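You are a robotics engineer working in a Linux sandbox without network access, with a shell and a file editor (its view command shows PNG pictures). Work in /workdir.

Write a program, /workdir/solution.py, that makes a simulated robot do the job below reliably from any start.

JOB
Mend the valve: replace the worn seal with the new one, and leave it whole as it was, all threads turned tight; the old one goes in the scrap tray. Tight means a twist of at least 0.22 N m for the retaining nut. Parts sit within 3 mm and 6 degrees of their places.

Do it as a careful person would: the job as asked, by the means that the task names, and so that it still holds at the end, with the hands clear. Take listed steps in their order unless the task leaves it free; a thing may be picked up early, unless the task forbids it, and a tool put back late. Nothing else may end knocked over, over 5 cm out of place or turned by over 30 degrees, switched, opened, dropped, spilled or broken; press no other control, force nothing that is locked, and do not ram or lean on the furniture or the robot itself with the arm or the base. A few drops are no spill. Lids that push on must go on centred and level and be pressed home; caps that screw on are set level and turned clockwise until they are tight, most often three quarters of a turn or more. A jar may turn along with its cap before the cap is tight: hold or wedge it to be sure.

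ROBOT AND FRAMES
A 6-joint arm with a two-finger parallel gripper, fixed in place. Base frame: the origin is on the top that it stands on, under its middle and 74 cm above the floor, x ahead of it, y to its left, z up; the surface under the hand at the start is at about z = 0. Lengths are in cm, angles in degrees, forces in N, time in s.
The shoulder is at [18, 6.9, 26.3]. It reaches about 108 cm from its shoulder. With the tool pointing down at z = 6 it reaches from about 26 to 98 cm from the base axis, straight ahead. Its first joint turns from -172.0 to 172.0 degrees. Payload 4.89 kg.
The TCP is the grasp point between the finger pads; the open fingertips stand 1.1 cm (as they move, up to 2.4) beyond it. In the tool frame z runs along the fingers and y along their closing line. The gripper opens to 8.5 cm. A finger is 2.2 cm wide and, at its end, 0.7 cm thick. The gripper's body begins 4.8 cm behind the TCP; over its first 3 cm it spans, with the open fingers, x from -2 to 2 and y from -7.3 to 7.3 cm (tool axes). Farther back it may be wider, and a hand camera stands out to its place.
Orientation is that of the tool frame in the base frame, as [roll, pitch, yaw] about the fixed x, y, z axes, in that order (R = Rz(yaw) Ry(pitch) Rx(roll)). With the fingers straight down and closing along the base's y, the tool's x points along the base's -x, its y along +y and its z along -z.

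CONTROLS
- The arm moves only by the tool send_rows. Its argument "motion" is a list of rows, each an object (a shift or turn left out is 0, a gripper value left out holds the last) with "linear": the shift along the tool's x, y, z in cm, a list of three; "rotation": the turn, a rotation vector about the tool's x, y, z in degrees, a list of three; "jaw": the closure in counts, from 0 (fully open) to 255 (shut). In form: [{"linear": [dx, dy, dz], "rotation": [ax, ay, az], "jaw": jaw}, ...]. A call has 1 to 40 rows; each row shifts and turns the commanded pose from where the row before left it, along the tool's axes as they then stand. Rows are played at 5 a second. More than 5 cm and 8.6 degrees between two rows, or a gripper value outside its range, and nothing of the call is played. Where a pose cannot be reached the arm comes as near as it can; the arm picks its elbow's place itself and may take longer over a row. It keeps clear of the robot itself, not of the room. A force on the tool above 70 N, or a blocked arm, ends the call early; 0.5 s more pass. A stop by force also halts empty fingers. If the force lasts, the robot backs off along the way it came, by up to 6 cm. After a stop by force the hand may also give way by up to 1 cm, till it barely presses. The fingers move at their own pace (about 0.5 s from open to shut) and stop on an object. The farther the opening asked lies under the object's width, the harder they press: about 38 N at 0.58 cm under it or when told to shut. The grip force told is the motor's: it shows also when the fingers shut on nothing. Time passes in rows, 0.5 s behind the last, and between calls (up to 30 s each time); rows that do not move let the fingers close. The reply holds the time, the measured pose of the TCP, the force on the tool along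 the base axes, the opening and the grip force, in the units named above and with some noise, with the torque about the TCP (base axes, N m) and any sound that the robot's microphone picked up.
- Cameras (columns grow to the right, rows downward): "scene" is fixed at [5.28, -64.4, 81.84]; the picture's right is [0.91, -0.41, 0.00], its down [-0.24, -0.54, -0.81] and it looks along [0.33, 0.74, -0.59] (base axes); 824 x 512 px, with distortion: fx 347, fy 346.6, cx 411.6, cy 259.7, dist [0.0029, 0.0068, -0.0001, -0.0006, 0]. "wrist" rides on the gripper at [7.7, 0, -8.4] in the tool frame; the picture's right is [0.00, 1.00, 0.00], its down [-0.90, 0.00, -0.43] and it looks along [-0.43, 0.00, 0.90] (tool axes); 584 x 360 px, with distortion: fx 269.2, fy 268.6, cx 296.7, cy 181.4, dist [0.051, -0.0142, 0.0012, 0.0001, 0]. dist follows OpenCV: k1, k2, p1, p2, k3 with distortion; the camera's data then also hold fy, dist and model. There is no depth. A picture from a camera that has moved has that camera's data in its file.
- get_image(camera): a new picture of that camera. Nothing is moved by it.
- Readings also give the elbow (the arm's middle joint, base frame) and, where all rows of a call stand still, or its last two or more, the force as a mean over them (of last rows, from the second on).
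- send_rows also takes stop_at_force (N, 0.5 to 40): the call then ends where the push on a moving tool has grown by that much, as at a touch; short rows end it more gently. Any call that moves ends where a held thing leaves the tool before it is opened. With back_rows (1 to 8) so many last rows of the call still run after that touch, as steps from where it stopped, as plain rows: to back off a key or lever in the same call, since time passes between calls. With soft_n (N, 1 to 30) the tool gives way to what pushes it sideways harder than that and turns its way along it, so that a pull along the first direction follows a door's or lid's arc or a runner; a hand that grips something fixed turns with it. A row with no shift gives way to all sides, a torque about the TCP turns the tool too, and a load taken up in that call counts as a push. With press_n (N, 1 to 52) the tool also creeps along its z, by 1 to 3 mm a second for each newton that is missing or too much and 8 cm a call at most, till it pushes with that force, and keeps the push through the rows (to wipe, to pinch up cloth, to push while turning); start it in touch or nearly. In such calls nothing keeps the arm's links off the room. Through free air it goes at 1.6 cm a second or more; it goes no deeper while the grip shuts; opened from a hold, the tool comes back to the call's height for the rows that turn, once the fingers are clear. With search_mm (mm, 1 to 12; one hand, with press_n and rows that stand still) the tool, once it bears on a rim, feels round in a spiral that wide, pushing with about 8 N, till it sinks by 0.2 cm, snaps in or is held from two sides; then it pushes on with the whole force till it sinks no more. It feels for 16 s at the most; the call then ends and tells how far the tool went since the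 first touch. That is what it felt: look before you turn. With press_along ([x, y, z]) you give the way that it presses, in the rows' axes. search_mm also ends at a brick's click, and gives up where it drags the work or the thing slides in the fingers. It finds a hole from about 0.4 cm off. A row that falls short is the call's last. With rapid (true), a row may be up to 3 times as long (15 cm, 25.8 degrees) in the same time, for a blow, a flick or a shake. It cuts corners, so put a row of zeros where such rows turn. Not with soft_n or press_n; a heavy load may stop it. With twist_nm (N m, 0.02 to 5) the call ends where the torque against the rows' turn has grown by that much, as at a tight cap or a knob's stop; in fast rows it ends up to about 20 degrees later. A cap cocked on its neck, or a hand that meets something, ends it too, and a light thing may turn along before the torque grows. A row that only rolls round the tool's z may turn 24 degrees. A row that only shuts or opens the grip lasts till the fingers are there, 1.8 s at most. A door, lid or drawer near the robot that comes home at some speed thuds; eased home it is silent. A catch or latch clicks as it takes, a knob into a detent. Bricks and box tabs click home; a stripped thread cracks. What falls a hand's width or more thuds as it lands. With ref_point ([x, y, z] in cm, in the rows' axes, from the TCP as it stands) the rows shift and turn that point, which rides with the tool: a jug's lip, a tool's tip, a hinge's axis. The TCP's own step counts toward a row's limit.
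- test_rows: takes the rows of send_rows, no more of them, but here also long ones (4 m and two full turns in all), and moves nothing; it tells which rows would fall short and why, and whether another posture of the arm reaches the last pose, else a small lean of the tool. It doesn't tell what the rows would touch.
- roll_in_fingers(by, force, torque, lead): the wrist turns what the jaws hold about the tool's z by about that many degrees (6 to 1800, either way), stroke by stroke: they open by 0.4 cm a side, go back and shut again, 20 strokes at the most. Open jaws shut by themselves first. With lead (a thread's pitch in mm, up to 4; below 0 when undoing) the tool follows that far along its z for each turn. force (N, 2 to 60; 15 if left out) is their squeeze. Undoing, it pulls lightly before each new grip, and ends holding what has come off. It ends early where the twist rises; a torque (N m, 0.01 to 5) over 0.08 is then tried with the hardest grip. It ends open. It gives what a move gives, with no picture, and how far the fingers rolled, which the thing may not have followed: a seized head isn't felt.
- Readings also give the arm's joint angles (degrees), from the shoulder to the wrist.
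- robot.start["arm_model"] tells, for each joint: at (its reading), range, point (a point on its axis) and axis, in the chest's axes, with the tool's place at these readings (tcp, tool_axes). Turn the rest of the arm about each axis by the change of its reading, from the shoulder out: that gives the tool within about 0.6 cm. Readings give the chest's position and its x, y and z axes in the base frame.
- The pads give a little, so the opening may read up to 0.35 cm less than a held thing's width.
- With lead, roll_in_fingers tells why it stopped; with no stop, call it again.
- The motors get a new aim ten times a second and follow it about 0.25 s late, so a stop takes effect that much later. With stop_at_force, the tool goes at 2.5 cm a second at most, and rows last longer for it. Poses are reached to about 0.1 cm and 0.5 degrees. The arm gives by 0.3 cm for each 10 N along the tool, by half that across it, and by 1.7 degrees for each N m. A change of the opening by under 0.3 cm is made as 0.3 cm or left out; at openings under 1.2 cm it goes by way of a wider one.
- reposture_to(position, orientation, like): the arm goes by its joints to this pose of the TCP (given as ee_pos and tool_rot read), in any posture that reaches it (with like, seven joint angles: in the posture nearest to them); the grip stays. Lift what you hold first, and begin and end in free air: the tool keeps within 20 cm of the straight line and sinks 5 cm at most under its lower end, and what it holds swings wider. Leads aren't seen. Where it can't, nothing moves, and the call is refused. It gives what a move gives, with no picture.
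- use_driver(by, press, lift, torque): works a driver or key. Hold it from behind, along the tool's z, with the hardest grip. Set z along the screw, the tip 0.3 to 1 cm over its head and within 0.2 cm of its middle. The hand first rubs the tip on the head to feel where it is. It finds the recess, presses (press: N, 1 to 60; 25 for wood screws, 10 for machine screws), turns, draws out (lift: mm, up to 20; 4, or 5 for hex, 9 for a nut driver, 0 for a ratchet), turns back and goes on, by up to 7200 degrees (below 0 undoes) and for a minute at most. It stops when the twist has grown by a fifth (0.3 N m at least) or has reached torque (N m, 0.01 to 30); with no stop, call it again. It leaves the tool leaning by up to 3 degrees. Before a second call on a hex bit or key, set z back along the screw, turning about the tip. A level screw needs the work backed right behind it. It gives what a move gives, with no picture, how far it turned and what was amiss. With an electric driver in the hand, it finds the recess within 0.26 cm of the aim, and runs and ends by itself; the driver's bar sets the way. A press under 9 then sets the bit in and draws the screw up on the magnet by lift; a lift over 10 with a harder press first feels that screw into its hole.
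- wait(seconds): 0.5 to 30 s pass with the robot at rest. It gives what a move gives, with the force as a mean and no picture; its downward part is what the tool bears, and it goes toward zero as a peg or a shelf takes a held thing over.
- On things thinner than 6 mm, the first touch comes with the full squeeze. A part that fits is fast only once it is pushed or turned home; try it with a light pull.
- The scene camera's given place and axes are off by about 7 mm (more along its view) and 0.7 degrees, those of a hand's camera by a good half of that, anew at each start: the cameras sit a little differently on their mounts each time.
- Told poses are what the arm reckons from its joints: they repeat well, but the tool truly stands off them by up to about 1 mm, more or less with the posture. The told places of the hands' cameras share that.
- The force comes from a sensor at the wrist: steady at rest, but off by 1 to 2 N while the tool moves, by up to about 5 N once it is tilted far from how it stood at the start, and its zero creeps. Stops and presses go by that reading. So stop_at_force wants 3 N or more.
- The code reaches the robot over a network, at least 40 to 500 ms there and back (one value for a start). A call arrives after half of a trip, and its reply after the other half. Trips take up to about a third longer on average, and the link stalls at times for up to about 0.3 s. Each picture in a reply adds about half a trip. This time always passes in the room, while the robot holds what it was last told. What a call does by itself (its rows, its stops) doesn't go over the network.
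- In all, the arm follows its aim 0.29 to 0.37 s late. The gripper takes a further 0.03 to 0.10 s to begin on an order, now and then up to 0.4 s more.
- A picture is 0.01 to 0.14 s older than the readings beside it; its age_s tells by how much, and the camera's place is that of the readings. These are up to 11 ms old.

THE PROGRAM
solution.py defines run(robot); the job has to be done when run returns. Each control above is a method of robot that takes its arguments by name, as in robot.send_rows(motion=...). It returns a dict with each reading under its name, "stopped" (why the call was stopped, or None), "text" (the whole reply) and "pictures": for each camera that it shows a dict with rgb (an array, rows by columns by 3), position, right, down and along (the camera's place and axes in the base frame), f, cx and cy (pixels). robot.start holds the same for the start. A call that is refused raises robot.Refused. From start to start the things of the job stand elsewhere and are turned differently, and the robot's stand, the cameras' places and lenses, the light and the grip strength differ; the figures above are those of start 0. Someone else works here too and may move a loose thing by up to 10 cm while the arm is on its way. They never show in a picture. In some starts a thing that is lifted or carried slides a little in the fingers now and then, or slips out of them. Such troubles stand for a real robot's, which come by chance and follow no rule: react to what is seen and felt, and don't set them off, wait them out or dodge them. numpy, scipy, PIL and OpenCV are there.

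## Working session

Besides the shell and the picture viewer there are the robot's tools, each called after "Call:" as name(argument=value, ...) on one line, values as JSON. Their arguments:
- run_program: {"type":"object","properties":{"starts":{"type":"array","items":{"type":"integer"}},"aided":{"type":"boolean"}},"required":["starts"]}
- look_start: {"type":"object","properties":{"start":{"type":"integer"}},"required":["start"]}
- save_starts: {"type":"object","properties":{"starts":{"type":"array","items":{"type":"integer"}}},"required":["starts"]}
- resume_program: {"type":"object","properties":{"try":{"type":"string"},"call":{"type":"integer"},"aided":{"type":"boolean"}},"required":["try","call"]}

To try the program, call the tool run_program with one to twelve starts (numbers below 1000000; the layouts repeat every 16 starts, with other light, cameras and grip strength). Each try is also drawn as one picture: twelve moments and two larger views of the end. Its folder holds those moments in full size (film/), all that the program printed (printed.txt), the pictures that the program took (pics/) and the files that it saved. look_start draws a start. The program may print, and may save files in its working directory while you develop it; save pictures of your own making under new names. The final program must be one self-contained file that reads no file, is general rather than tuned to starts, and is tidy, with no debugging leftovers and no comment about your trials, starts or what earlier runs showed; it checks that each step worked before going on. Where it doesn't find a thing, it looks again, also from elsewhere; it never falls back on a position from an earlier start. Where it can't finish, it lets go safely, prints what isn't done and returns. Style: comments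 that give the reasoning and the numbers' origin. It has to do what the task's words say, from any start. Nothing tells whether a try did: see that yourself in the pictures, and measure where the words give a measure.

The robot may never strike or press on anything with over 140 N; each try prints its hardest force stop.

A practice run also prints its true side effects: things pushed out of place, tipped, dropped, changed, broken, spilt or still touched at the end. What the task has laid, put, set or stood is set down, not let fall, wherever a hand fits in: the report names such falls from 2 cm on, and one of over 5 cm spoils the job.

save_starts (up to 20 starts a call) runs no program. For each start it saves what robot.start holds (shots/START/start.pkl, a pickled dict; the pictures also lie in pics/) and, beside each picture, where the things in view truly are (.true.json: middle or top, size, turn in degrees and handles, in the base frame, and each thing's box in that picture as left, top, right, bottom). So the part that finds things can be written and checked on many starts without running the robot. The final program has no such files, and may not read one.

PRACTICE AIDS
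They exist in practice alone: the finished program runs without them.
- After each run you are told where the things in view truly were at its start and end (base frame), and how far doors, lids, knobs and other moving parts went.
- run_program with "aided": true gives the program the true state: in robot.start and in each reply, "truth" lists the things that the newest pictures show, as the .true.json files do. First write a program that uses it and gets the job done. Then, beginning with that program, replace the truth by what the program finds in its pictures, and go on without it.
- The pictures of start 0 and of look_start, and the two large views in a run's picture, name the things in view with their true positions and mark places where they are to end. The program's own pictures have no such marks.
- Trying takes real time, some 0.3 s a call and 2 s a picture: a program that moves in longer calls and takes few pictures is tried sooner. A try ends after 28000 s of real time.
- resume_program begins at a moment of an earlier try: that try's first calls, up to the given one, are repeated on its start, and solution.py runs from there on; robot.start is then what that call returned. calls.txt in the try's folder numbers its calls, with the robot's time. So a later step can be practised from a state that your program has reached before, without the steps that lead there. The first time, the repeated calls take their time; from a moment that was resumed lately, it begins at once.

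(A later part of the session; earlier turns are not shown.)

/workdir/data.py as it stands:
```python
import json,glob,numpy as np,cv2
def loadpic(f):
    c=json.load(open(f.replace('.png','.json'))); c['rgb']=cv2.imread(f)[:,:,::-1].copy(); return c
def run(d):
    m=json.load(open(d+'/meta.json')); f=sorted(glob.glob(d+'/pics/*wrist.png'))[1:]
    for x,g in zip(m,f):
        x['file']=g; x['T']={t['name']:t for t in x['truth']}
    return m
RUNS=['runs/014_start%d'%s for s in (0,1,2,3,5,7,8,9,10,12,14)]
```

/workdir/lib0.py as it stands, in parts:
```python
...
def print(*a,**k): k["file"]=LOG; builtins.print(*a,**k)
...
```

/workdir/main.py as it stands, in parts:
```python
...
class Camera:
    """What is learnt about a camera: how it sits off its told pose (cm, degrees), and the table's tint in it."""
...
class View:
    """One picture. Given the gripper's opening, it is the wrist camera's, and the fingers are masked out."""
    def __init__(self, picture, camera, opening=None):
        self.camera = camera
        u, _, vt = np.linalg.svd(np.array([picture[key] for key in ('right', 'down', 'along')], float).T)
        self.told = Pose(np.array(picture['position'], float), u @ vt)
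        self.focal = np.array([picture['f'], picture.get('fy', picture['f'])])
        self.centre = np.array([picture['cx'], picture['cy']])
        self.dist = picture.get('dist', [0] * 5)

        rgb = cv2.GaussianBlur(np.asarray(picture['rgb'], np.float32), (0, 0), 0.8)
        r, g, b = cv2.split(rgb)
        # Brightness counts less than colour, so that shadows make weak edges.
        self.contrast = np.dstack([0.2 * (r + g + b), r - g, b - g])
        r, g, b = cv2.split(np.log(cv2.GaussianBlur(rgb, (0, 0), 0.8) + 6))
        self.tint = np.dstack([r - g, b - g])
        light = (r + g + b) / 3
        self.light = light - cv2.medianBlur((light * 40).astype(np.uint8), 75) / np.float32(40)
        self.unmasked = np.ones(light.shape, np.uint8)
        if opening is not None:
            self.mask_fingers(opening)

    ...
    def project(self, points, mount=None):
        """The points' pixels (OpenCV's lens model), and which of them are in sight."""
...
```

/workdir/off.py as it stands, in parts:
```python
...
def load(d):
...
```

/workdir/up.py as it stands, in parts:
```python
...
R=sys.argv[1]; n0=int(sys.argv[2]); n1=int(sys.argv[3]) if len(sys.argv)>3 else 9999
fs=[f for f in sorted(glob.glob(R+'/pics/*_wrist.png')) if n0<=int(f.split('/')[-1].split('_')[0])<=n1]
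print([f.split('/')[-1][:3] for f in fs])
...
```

View /workdir/v/close220.png

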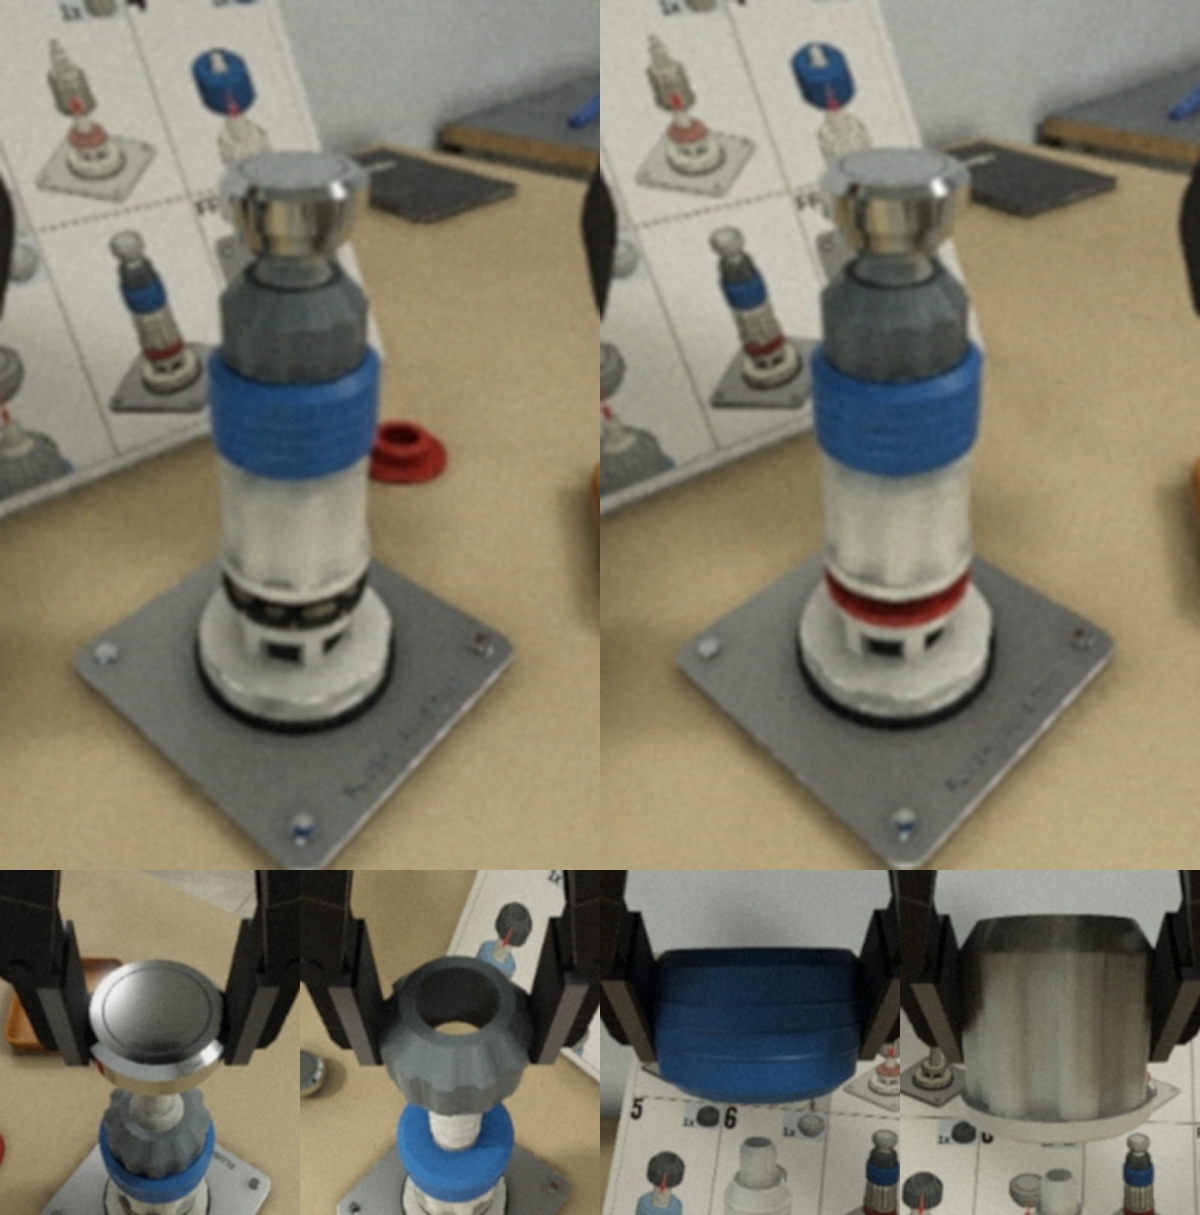

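Call:
run_program(starts=[1224,2225,3226,4227,5228,6229,7230,8231,9232,10233,11234,12235], aided=false)

```text
start 1224: the program ran to its end; ended at 811 s after 282 calls; force stops 0; side effects: none; picture: runs/044_start1224/film.png
truly, at the start (base frame, cm): new seal middle [74.3, 20.4, 0.8], turned -92.0 degrees; piston middle [60.0, 16.8, 9.2], turned 0.0 degrees; float middle [60.0, 16.8, 13.6], turned 0.0 degrees; retaining nut middle [60.0, 16.8, 16.7], turned 0.0 degrees; flush button middle [60.0, 16.8, 20.0], turned 0.0 degrees; worn seal middle [60.0, 16.8, 5.8], turned 0.0 degrees; valve scrap top [77.9, 6.2, 0.4], turned 88.0 degrees; leaflet middle [70.5, 39.7, 13.3], turned 13.0 degrees
truly, at the end (base frame, cm): new seal middle [60.0, 16.8, 5.8], turned -92.0 degrees; piston middle [60.1, 16.9, 9.2], turned 2.0 degrees; float middle [60.0, 16.8, 13.6], turned 0.0 degrees; retaining nut middle [60.0, 16.8, 16.7], turned 62.0 degrees; flush button middle [60.0, 16.8, 20.0], turned -11.0 degrees; worn seal middle [77.9, 6.1, 1.2], turned 57.0 degrees; valve scrap top [77.9, 6.2, 0.4], turned 88.0 degrees
The valve is whole on its new seal, the nut is tight, and the worn seal lies in the scrap tray.

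start 2225: the program ran to its end; ended at 945 s after 282 calls; force stops 0; side effects: none; picture: runs/044_start2225/film.png
truly, at the start (base frame, cm): new seal middle [72.7, 1.6, 0.8], turned 11.0 degrees; piston middle [55.0, 6.8, 9.2], turned 0.0 degrees; float middle [55.0, 6.8, 13.6], turned 0.0 degrees; retaining nut middle [55.0, 6.8, 16.7], turned 0.0 degrees; flush button middle [55.0, 6.8, 20.0], turned 0.0 degrees; worn seal middle [55.0, 6.8, 5.8], turned 0.0 degrees; valve scrap top [85.0, 13.6, 0.4], turned -25.0 degrees; leaflet middle [62.9, 35.8, 13.3], turned -2.0 degrees
truly, at the end (base frame, cm): new seal middle [55.0, 6.8, 5.8], turned -2.0 degrees; piston middle [54.9, 6.8, 9.2], turned 20.0 degrees; float middle [55.1, 6.8, 13.6], turned 40.0 degrees; retaining nut middle [55.0, 6.8, 16.8], turned 74.0 degrees; flush button middle [55.0, 6.8, 20.0], turned -10.0 degrees; worn seal middle [85.0, 13.4, 1.2], turned 31.0 degrees; valve scrap top [85.0, 13.6, 0.4], turned -25.0 degrees
The valve is whole on its new seal, the nut is tight, and the worn seal lies in the scrap tray.

start 3226: the program ran to its end; ended at 998 s after 302 calls; force stops 0; side effects: none; picture: runs/044_start3226/film.png
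truly, at the start (base frame, cm): new seal middle [48.6, -40.3, 0.8], turned 173.0 degrees; piston middle [40.2, -30.5, 9.2], turned -45.0 degrees; float middle [40.2, -30.5, 13.6], turned -45.0 degrees; retaining nut middle [40.2, -30.5, 16.7], turned -45.0 degrees; flush button middle [40.2, -30.5, 20.0], turned -45.0 degrees; worn seal middle [40.2, -30.5, 5.8], turned -45.0 degrees; valve scrap top [62.6, -51.2, 0.4], turned -67.0 degrees
truly, at the end (base frame, cm): new seal middle [40.1, -30.6, 5.8], turned 143.0 degrees; piston middle [40.2, -30.5, 9.2], turned 14.0 degrees; float middle [40.2, -30.5, 13.6], turned -45.0 degrees; retaining nut middle [40.2, -30.5, 16.8], turned 20.0 degrees; flush button middle [40.2, -30.5, 20.0], turned -35.0 degrees; worn seal middle [62.4, -51.4, 1.2], turned -15.0 degrees; valve scrap top [62.6, -51.2, 0.4], turned -67.0 degrees
The valve is whole on its new seal, the nut is tight, and the worn seal lies in the scrap tray.

start 4227: the program ran to its end; ended at 827 s after 278 calls; force stops 0; side effects: none; picture: runs/044_start4227/film.png
truly, at the start (base frame, cm): new seal middle [76.8, 4.2, 0.8], turned -29.0 degrees; piston middle [55.0, -3.2, 9.2], turned 0.0 degrees; float middle [55.0, -3.2, 13.6], turned 0.0 degrees; retaining nut middle [55.0, -3.2, 16.7], turned 0.0 degrees; flush button middle [55.0, -3.2, 20.0], turned 0.0 degrees; worn seal middle [55.0, -3.2, 5.8], turned 0.0 degrees; valve scrap top [83.3, -13.3, 0.4], turned 5.0 degrees
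truly, at the end (base frame, cm): new seal middle [55.0, -3.2, 5.8], turned -45.0 degrees; piston middle [54.9, -3.3, 9.2], turned -3.0 degrees; float middle [55.0, -3.3, 13.6], turned 0.0 degrees; retaining nut middle [55.0, -3.2, 16.8], turned 51.0 degrees; flush button middle [55.0, -3.2, 20.0], turned -3.0 degrees; worn seal middle [83.2, -13.1, 1.2], turned 4.0 degrees; valve scrap top [83.3, -13.3, 0.4], turned 5.0 degrees
The valve is whole on its new seal, the nut is tight, and the worn seal lies in the scrap tray.

start 5228: the program ran to its end; ended at 860 s after 291 calls; force stops 0; side effects: none; picture: runs/044_start5228/film.png
truly, at the start (base frame, cm): new seal middle [75.6, -2.1, 0.8], turned 150.0 degrees; piston middle [60.0, -8.2, 9.2], turned 0.0 degrees; float middle [60.0, -8.2, 13.6], turned 0.0 degrees; retaining nut middle [60.0, -8.2, 16.7], turned 0.0 degrees; flush button middle [60.0, -8.2, 20.0], turned 0.0 degrees; worn seal middle [60.0, -8.2, 5.8], turned 0.0 degrees; valve scrap top [78.8, -19.1, 0.4], turned -56.0 degrees
truly, at the end (base frame, cm): new seal middle [60.0, -8.3, 5.8], turned -138.0 degrees; piston middle [60.1, -8.2, 9.2], turned -5.0 degrees; float middle [60.0, -8.1, 13.6], turned -10.0 degrees; retaining nut middle [60.0, -8.2, 16.8], turned 58.0 degrees; flush button middle [60.0, -8.2, 20.0], turned 10.0 degrees; worn seal middle [78.8, -19.2, 1.2], turned 34.0 degrees; valve scrap top [78.8, -19.1, 0.4], turned -56.0 degrees
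piston: it is no longer where it was seen; trying again
The valve is whole on its new seal, the nut is tight, and the worn seal lies in the scrap tray.

start 6229: the program ran to its end; ended at 912 s after 291 calls; force stops 0; side effects: none; picture: runs/044_start6229/film.png
truly, at the start (base frame, cm): new seal middle [67.9, -8.6, 0.8], turned -121.0 degrees; piston middle [50.0, -3.2, 9.2], turned 0.0 degrees; float middle [50.0, -3.2, 13.6], turned 0.0 degrees; retaining nut middle [50.0, -3.2, 16.7], turned 0.0 degrees; flush button middle [50.0, -3.2, 20.0], turned 0.0 degrees; worn seal middle [50.0, -3.2, 5.8], turned 0.0 degrees; valve scrap top [83.8, -6.3, 0.4], turned -2.0 degrees; leaflet middle [45.1, 22.9, 13.3], turned -4.0 degrees
truly, at the end (base frame, cm): new seal middle [50.0, -3.2, 5.8], turned -116.0 degrees; piston middle [50.0, -3.3, 9.2], turned 50.0 degrees; float middle [50.0, -3.2, 13.6], turned 60.0 degrees; retaining nut middle [50.0, -3.2, 16.7], turned 61.0 degrees; flush button middle [50.0, -3.2, 20.0], turned -10.0 degrees; worn seal middle [83.8, -6.4, 1.2], turned -6.0 degrees; valve scrap top [83.8, -6.3, 0.4], turned -2.0 degrees
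The valve is whole on its new seal, the nut is tight, and the worn seal lies in the scrap tray.

start 7230: the program ran to its end; ended at 1262 s after 481 calls; force stops 0; side effects: none; picture: runs/044_start7230/film.png
truly, at the start (base frame, cm): new seal middle [71.4, -4.8, 0.8], turned -20.0 degrees; piston middle [55.0, -8.2, 9.2], turned 0.0 degrees; float middle [55.0, -8.2, 13.6], turned 0.0 degrees; retaining nut middle [55.0, -8.2, 16.7], turned 0.0 degrees; flush button middle [55.0, -8.2, 20.0], turned 0.0 degrees; worn seal middle [55.0, -8.2, 5.8], turned 0.0 degrees; valve scrap top [74.8, -17.1, 0.4], turned -159.0 degrees
truly, at the end (base frame, cm): new seal middle [55.1, -8.2, 5.8], turned 55.0 degrees; piston middle [55.0, -8.2, 9.2], turned -30.0 degrees; float middle [55.0, -8.2, 13.6], turned 0.0 degrees; retaining nut middle [55.0, -8.2, 16.8], turned 54.0 degrees; flush button middle [13.3, -0.1, 1.3], turned 140.0 degrees; worn seal middle [74.6, -17.2, 1.2], turned 22.0 degrees; valve scrap top [74.8, -17.2, 0.4], turned -159.0 degrees; leaflet middle [66.2, 16.2, 13.3], turned 8.0 degrees
flush button: the fingers did not close on it; trying again
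flush button: it slipped out of the fingers; trying again
Stopped: the flush button is nowhere to be seen. Not done: put on the flush button.

start 8231: the program ran to its end; ended at 1060 s after 424 calls; force stops 0; side effects: none; picture: runs/044_start8231/film.png
truly, at the start (base frame, cm): new seal middle [76.1, 5.3, 0.8], turned -74.0 degrees; piston middle [60.0, 6.8, 9.2], turned 0.0 degrees; float middle [60.0, 6.8, 13.6], turned 0.0 degrees; retaining nut middle [60.0, 6.8, 16.7], turned 0.0 degrees; flush button middle [60.0, 6.8, 20.0], turned 0.0 degrees; worn seal middle [60.0, 6.8, 5.8], turned 0.0 degrees; valve scrap top [91.0, 9.0, 0.4], turned -148.0 degrees; leaflet middle [61.1, 31.0, 13.3], turned 2.0 degrees
truly, at the end (base frame, cm): new seal middle [60.0, 6.7, 5.8], turned -31.0 degrees; piston middle [60.0, 6.7, 9.2], turned -143.0 degrees; float middle [60.1, 6.8, 13.6], turned -1.0 degrees; retaining nut middle [60.0, 6.8, 16.7], turned 52.0 degrees; flush button middle [60.0, 6.8, 20.0], turned 10.0 degrees; worn seal middle [91.0, 8.9, 1.2], turned -31.0 degrees; valve scrap top [91.1, 9.0, 0.4], turned -148.0 degrees
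float: it slipped out of the fingers; trying again
new seal: it has slid in the fingers; trying again
piston: it slipped out of the fingers; trying again
The valve is whole on its new seal, the nut is tight, and the worn seal lies in the scrap tray.

start 9232: the program ran to its end; ended at 894 s after 287 calls; force stops 0; side effects: none; picture: runs/044_start9232/film.png
truly, at the start (base frame, cm): new seal middle [65.3, -32.8, 0.8], turned 51.0 degrees; piston middle [54.3, -23.5, 9.2], turned -45.0 degrees; float middle [54.3, -23.5, 13.6], turned -45.0 degrees; retaining nut middle [54.3, -23.5, 16.7], turned -45.0 degrees; flush button middle [54.3, -23.5, 20.0], turned -45.0 degrees; worn seal middle [54.3, -23.5, 5.8], turned -45.0 degrees; valve scrap top [78.5, -43.2, 0.4], turned -44.0 degrees; leaflet middle [75.4, -10.2, 13.3], turned -40.0 degrees
truly, at the end (base frame, cm): new seal middle [54.3, -23.5, 5.8], turned 43.0 degrees; piston middle [54.4, -23.5, 9.2], turned -35.0 degrees; float middle [54.4, -23.4, 13.6], turned -45.0 degrees; retaining nut middle [54.3, -23.5, 16.8], turned 28.0 degrees; flush button middle [54.3, -23.5, 20.0], turned -25.0 degrees; worn seal middle [78.5, -43.2, 1.2], turned -50.0 degrees; valve scrap top [78.5, -43.2, 0.4], turned -44.0 degrees
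The valve is whole on its new seal, the nut is tight, and the worn seal lies in the scrap tray.

start 10233: the program ran to its end; ended at 964 s after 300 calls; force stops 0; side effects: none; picture: runs/044_start10233/film.png
truly, at the start (base frame, cm): new seal middle [77.9, -1.6, 0.8], turned 90.0 degrees; piston middle [50.0, 6.8, 9.2], turned 0.0 degrees; float middle [50.0, 6.8, 13.6], turned 0.0 degrees; retaining nut middle [50.0, 6.8, 16.7], turned 0.0 degrees; flush button middle [50.0, 6.8, 20.0], turned 0.0 degrees; worn seal middle [50.0, 6.8, 5.8], turned 0.0 degrees; valve scrap top [67.6, 11.2, 0.4], turned -132.0 degrees
truly, at the end (base frame, cm): new seal middle [50.0, 6.8, 5.8], turned 100.0 degrees; piston middle [50.1, 6.8, 9.2], turned 20.0 degrees; float middle [50.1, 6.9, 13.6], turned -1.0 degrees; retaining nut middle [50.0, 6.8, 16.7], turned -16.0 degrees; flush button middle [50.0, 6.8, 20.0], turned 20.0 degrees; worn seal middle [67.6, 11.2, 1.2], turned -5.0 degrees; valve scrap top [67.6, 11.2, 0.4], turned -132.0 degrees
retaining nut: it is no longer where it was seen; trying again
The valve is whole on its new seal, the nut is tight, and the worn seal lies in the scrap tray.

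start 11234: the program ran to its end; ended at 837 s after 283 calls; force stops 0; side effects: none; picture: runs/044_start11234/film.png
truly, at the start (base frame, cm): new seal middle [73.9, 3.7, 0.8], turned -126.0 degrees; piston middle [55.0, 6.8, 9.2], turned 0.0 degrees; float middle [55.0, 6.8, 13.6], turned 0.0 degrees; retaining nut middle [55.0, 6.8, 16.7], turned 0.0 degrees; flush button middle [55.0, 6.8, 20.0], turned 0.0 degrees; worn seal middle [55.0, 6.8, 5.8], turned 0.0 degrees; valve scrap top [90.5, 6.6, 0.4], turned 16.0 degrees
truly, at the end (base frame, cm): new seal middle [55.0, 6.8, 5.8], turned -112.0 degrees; piston middle [55.1, 6.8, 9.2], turned -10.0 degrees; float middle [55.0, 6.7, 13.6], turned -31.0 degrees; retaining nut middle [55.0, 6.8, 16.8], turned 60.0 degrees; flush button middle [55.0, 6.8, 20.0], turned -39.0 degrees; worn seal middle [90.6, 6.4, 1.2], turned -18.0 degrees; valve scrap top [90.6, 6.6, 0.4], turned 16.0 degrees
The valve is whole on its new seal, the nut is tight, and the worn seal lies in the scrap tray.

start 12235: the program ran to its end; ended at 901 s after 287 calls; force stops 0; side effects: none; picture: runs/044_start12235/film.png
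truly, at the start (base frame, cm): new seal middle [69.0, 13.8, 0.8], turned -11.0 degrees; piston middle [55.0, 6.8, 9.2], turned 0.0 degrees; float middle [55.0, 6.8, 13.6], turned 0.0 degrees; retaining nut middle [55.0, 6.8, 16.7], turned 0.0 degrees; flush button middle [55.0, 6.8, 20.0], turned 0.0 degrees; worn seal middle [55.0, 6.8, 5.8], turned 0.0 degrees; valve scrap top [84.2, 6.4, 0.4], turned -30.0 degrees
truly, at the end (base frame, cm): new seal middle [55.0, 6.7, 5.8], turned -35.0 degrees; piston middle [55.1, 6.8, 9.2], turned -10.0 degrees; float middle [55.1, 6.8, 13.6], turned -44.0 degrees; retaining nut middle [55.0, 6.8, 16.8], turned 44.0 degrees; flush button middle [55.0, 6.8, 20.0], turned 0.0 degrees; worn seal middle [84.3, 6.4, 1.2], turned 26.0 degrees; valve scrap top [84.2, 6.4, 0.4], turned -30.0 degrees
The valve is whole on its new seal, the nut is tight, and the worn seal lies in the scrap tray.
```

```bash
cd /workdir && cmp main.py solution.py && echo same && cat runs/044_start7230/printed.txt && ls runs/044_start7230/film && ls runs/044_start7230/pics/*.png | wc -l && sed -n 255,300p runs/044_start7230/calls.txt | tr '\n' ';'
```

```text
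same
flush button: the fingers did not close on it; trying again
flush button: it slipped out of the fingers; trying again
Stopped: the flush button is nowhere to be seen. Not done: put on the flush button.
00_0s.png
01_29s.png
02_46s.png
03_72s.png
04_217s.png
05_330s.png
06_397s.png
07_499s.png
08_660s.png
09_853s.png
10_1067s.png
11_1262s.png
108
255 785.0 s send_rows;256 785.1 s get_image;257 786.7 s send_rows;258 790.4 s send_rows;259 792.1 s send_rows;260 793.6 s send_rows;261 804.8 s send_rows;262 806.7 s send_rows;263 806.8 s test_rows;264 809.9 s send_rows;265 810.0 s get_image;266 810.3 s test_rows;267 810.3 s test_rows;268 813.8 s send_rows;269 813.9 s get_image;270 815.5 s send_rows;271 819.2 s send_rows;272 821.1 s send_rows;273 821.2 s test_rows;274 822.9 s send_rows;275 823.2 s test_rows;276 825.5 s send_rows;277 827.0 s send_rows;278 829.2 s send_rows;279 829.4 s test_rows;280 829.5 s test_rows;281 833.0 s send_rows;282 834.7 s send_rows;283 834.8 s get_image;284 835.0 s test_rows;285 835.3 s test_rows;286 838.0 s send_rows;287 839.2 s send_rows;288 839.3 s get_image;289 839.7 s test_rows;290 839.7 s test_rows;291 842.4 s send_rows;292 843.7 s send_rows;293 843.8 s get_image;294 845.4 s send_rows;295 845.4 s test_rows;296 853.4 s send_rows;297 853.4 s get_image;298 853.5 s test_rows;299 857.9 s send_rows;300 857.9 s get_image;
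```

View /workdir/runs/044_start7230/film.png

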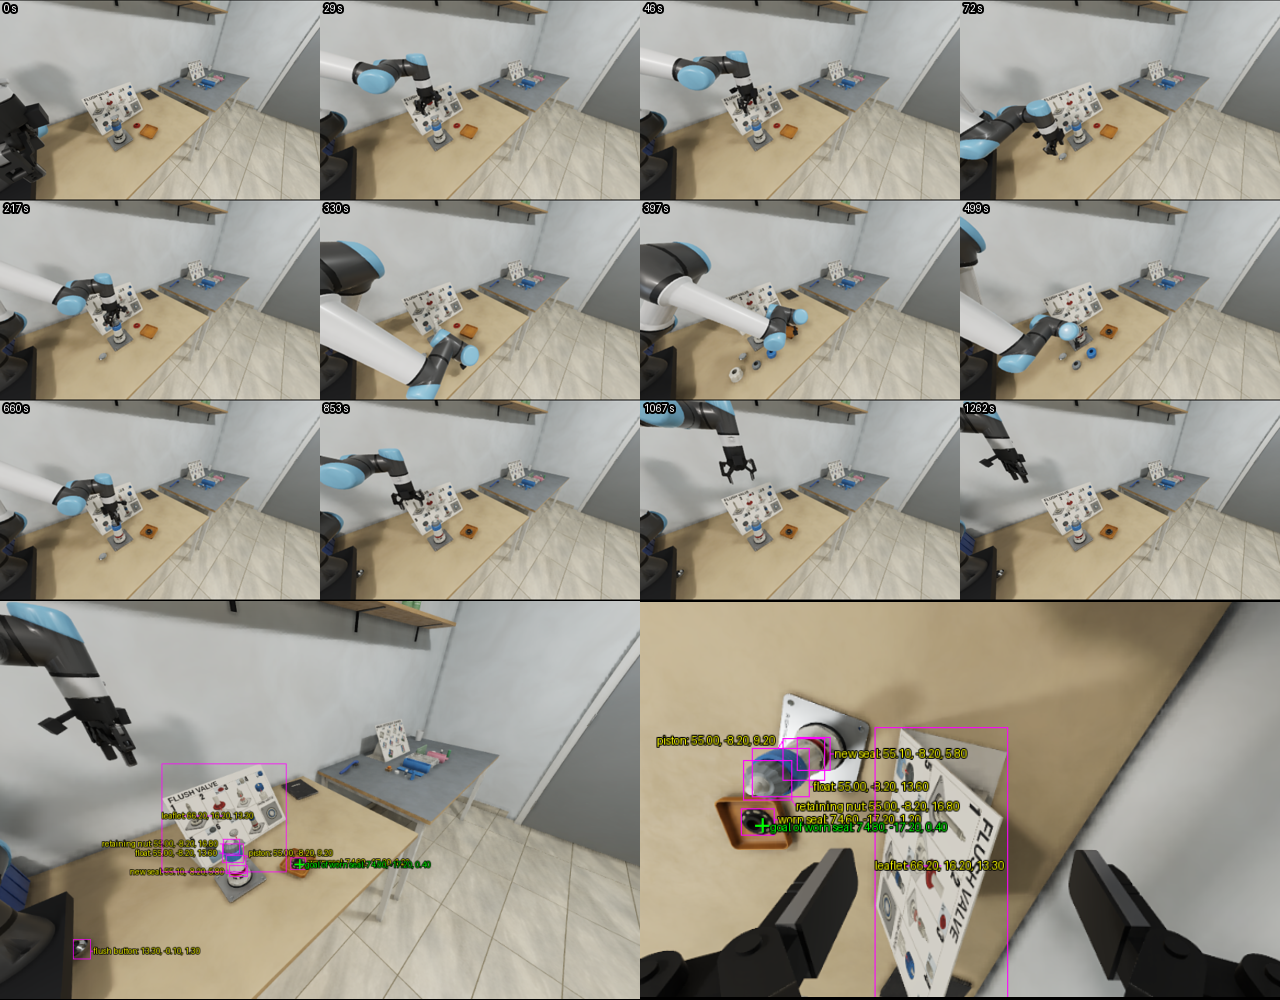

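```bash
cd /workdir && cat off.py | head -40; cat > t48.py <<'E'
import json,glob,cv2,numpy as np
from main import *
d='runs/044_start7230/pics/'
P=np.array([13.3,-0.1,1.3]); tiles=[]
for f in sorted(glob.glob(d+'*_wrist.png')):
    n=int(f.split('/')[-1][:3])
    if 40<n<300: continue
    j=json.load(open(f[:-4]+'.json')); j['rgb']=cv2.imread(f)[...,::-1]
    v=View(j,Camera(),8.5); px,seen=v.project(P[None])
    print(n,np.round(j['position']).tolist(),px.round().tolist() if seen[0] else '',end=' | ')
    if seen[0]:
        x,y=px[0].astype(int); im=cv2.copyMakeBorder(cv2.imread(f),40,40,40,40,0)[y:y+80,x:x+80]
        im=cv2.resize(im,None,fx=2.5,fy=2.5,interpolation=cv2.INTER_CUBIC); cv2.putText(im,str(n),(2,14),0,0.5,(0,255,255)); tiles.append(im)
tiles+= [np.zeros((200,200,3),np.uint8)]*(-len(tiles)%6 if tiles else 6)
cv2.imwrite('v/base7230.png',np.vstack([np.hstack(tiles[i:i+6]) for i in range(0,len(tiles),6)]))
E
python3 t48.py
```

```text
import json,glob,pickle,numpy as np,cv2,importlib
import main as M
from data import loadpic
def load(d):
    m=json.load(open(d+'/meta.json')); fs=sorted(glob.glob(d+'/pics/*.png'),key=lambda f:int(f.split('/')[-1].split('_')[0]))[2:]
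    T={}
    for x,f in zip(m,fs):
        x['file']=f
        for t in x['truth']:
            if 'centre' in t: T[t['name']]=t
            elif t['name']=='valve scrap': T['tray']={'centre':t['top'],'yaw':t['yaw']}
        x['T']=dict(T)
    return m
class FakeRobot:
    start={'arm_model':{'point':[[6.0,0,0]]},'ee_pos':[50,0,40],'tool_rot':[180,0,180],'grip_width':8.5}
def view(x,cam):
    return M.View(loadpic(x['file']),cam,x['w'] if x['cam']=='wrist' else None)
def job(d):
    import re
    m=load(d); line=[l for l in open(d+'/log.txt') if l.startswith('## valve')][0]
    nums=re.findall(r'\[([^\[\]]*)\]',line)
    valve=np.array(eval('['+nums[0]+']')); mount=np.array(eval('['+re.search(r'mount \[([^\]]*)\]',line).group(1)+']'))
    j=M.Job(FakeRobot()); j.arm.camera.mount=mount
    k=[i for i,x in enumerate(m) if x['cam']=='scene'][0]
    j.arm.camera.tint=np.array(m[k]['tint'])
    views=[view(x,j.arm.camera) for x in m[:k]]
    sc=view(m[k],M.Camera()); sc.camera.tint=sc.tint_at(valve+M.ROUND_PLATE)
    j.table=M.Table(valve,views+[sc])
    j.arm.reachable_way=lambda *a:True
    return j,m,views
SURV=sorted(glob.glob('runs/018_*')+glob.glob('runs/019_*'))
0 [22.0, -36.0, 50.0]  | 5 [42.0, -7.0, 55.0]  | 8 [67.0, -18.0, 52.0]  | 12 [56.0, -1.0, 55.0] [[67.0, 89.0]] | 15 [58.0, -2.0, 39.0] [[45.0, 196.0]] | 19 [45.0, -7.0, 47.0]  | 23 [57.0, -16.0, 37.0] [[517.0, 252.0]] | 27 [45.0, -7.0, 36.0]  | 34 [40.0, -27.0, 28.0]  | 302 [37.0, -6.0, 18.0]  | 316 [40.0, -27.0, 28.0]  | 321 [52.0, -32.0, 28.0]  | 326 [64.0, -30.0, 28.0] [[478.0, 206.0]] | 331 [50.0, 6.0, 38.0] [[84.0, 192.0]] | 334 [34.0, -5.0, 39.0]  | 337 [46.0, -20.0, 39.0] [[499.0, 202.0]] | 340 [42.0, -6.0, 54.0]  | 343 [67.0, -18.0, 53.0]  | 346 [56.0, -1.0, 55.0] [[66.0, 88.0]] | 349 [58.0, -2.0, 40.0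] [[46.0, 197.0]] | 352 [45.0, -7.0, 47.0]  | 356 [57.0, -16.0, 36.0] [[517.0, 253.0]] | 359 [45.0, -7.0, 36.0]  | 362 [34.0, 27.0, 39.0] [[126.0, 207.0]] | 365 [34.0, 0.0, 39.0]  | 368 [38.0, -22.0, 39.0] [[468.0, 198.0]] | 371 [88.0, -22.0, 38.0]  | 374 [66.0, -25.0, 38.0]  | 377 [77.0, -36.0, 39.0]  | 381 [33.0, -29.0, 38.0] [[68.0, 150.0]] | 384 [16.0, -26.0, 39.0]  | 387 [16.0, -38.0, 39.0] [[474.0, 222.0]] | 390 [38.0, -25.0, 39.0] [[72.0, 155.0]] | 393 [21.0, -24.0, 38.0]  | 396 [23.0, -35.0, 38.0] [[470.0, 218.0]] | 400 [66.0, 3.0, 39.0]  | 403 [47.0, -7.0, 39.0]  | 406 [62.0, -23.0, 39.0]  | 410 [34.0, -27.0, 39.0] [[72.0, 149.0]] | 413 [18.0, -26.0, 39.0]  | 416 [19.0, -37.0, 39.0] [[472.0, 222.0]] | 419 [42.0, -7.0, 55.0]  | 422 [67.0, -18.0, 52.0]  | 426 [56.0, -1.0, 55.0] [[68.0, 90.0]] | 429 [58.0, -2.0, 40.0] [[43.0, 195.0]] | 432 [45.0, -7.0, 47.0]  | 435 [57.0, -16.0, 36.0] [[518.0, 254.0]] | 438 [45.0, -7.0, 36.0]  | 441 [36.0, 26.0, 39.0] [[128.0, 202.0]] | 444 [34.0, -0.0, 38.0]  | 447 [36.0, -25.0, 39.0] [[466.0, 200.0]] | 450 [41.0, 18.0, 38.0] [[123.0, 193.0]] | 453 [34.0, -2.0, 39.0]  | 456 [35.0, -27.0, 39.0] [[468.0, 203.0]] | 460 [43.0, 39.0, 38.0] [[49.0, 234.0]] | 463 [36.0, 22.0, 38.0]  | 466 [58.0, 22.0, 39.0]  | 469 [67.0, 3.0, 39.0]  | 472 [48.0, -7.0, 39.0]  | 475 [63.0, -23.0, 38.0]  | 478 [60.0, -1.0, 38.0] [[26.0, 205.0]] | 482 [40.0, -9.0, 39.0]  | 485 [53.0, -26.0, 39.0] [[550.0, 222.0]] | 488 [77.0, -3.0, 39.0]  | 491 [57.0, -12.0, 38.0]  | 494 [72.0, -29.0, 38.0]  | 497 [46.0, -18.0, 38.0]  | 500 [49.0, 4.0, 38.0]  | 503 [39.0, -6.0, 52.0]  | 506 [63.0, -10.0, 52.0]  | 509 [49.0, -24.0, 53.0]  | 513 [28.0, -18.0, 53.0]  | 516 [55.0, 8.0, 53.0]  | 519 [32.0, 10.0, 53.0]  | 
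```

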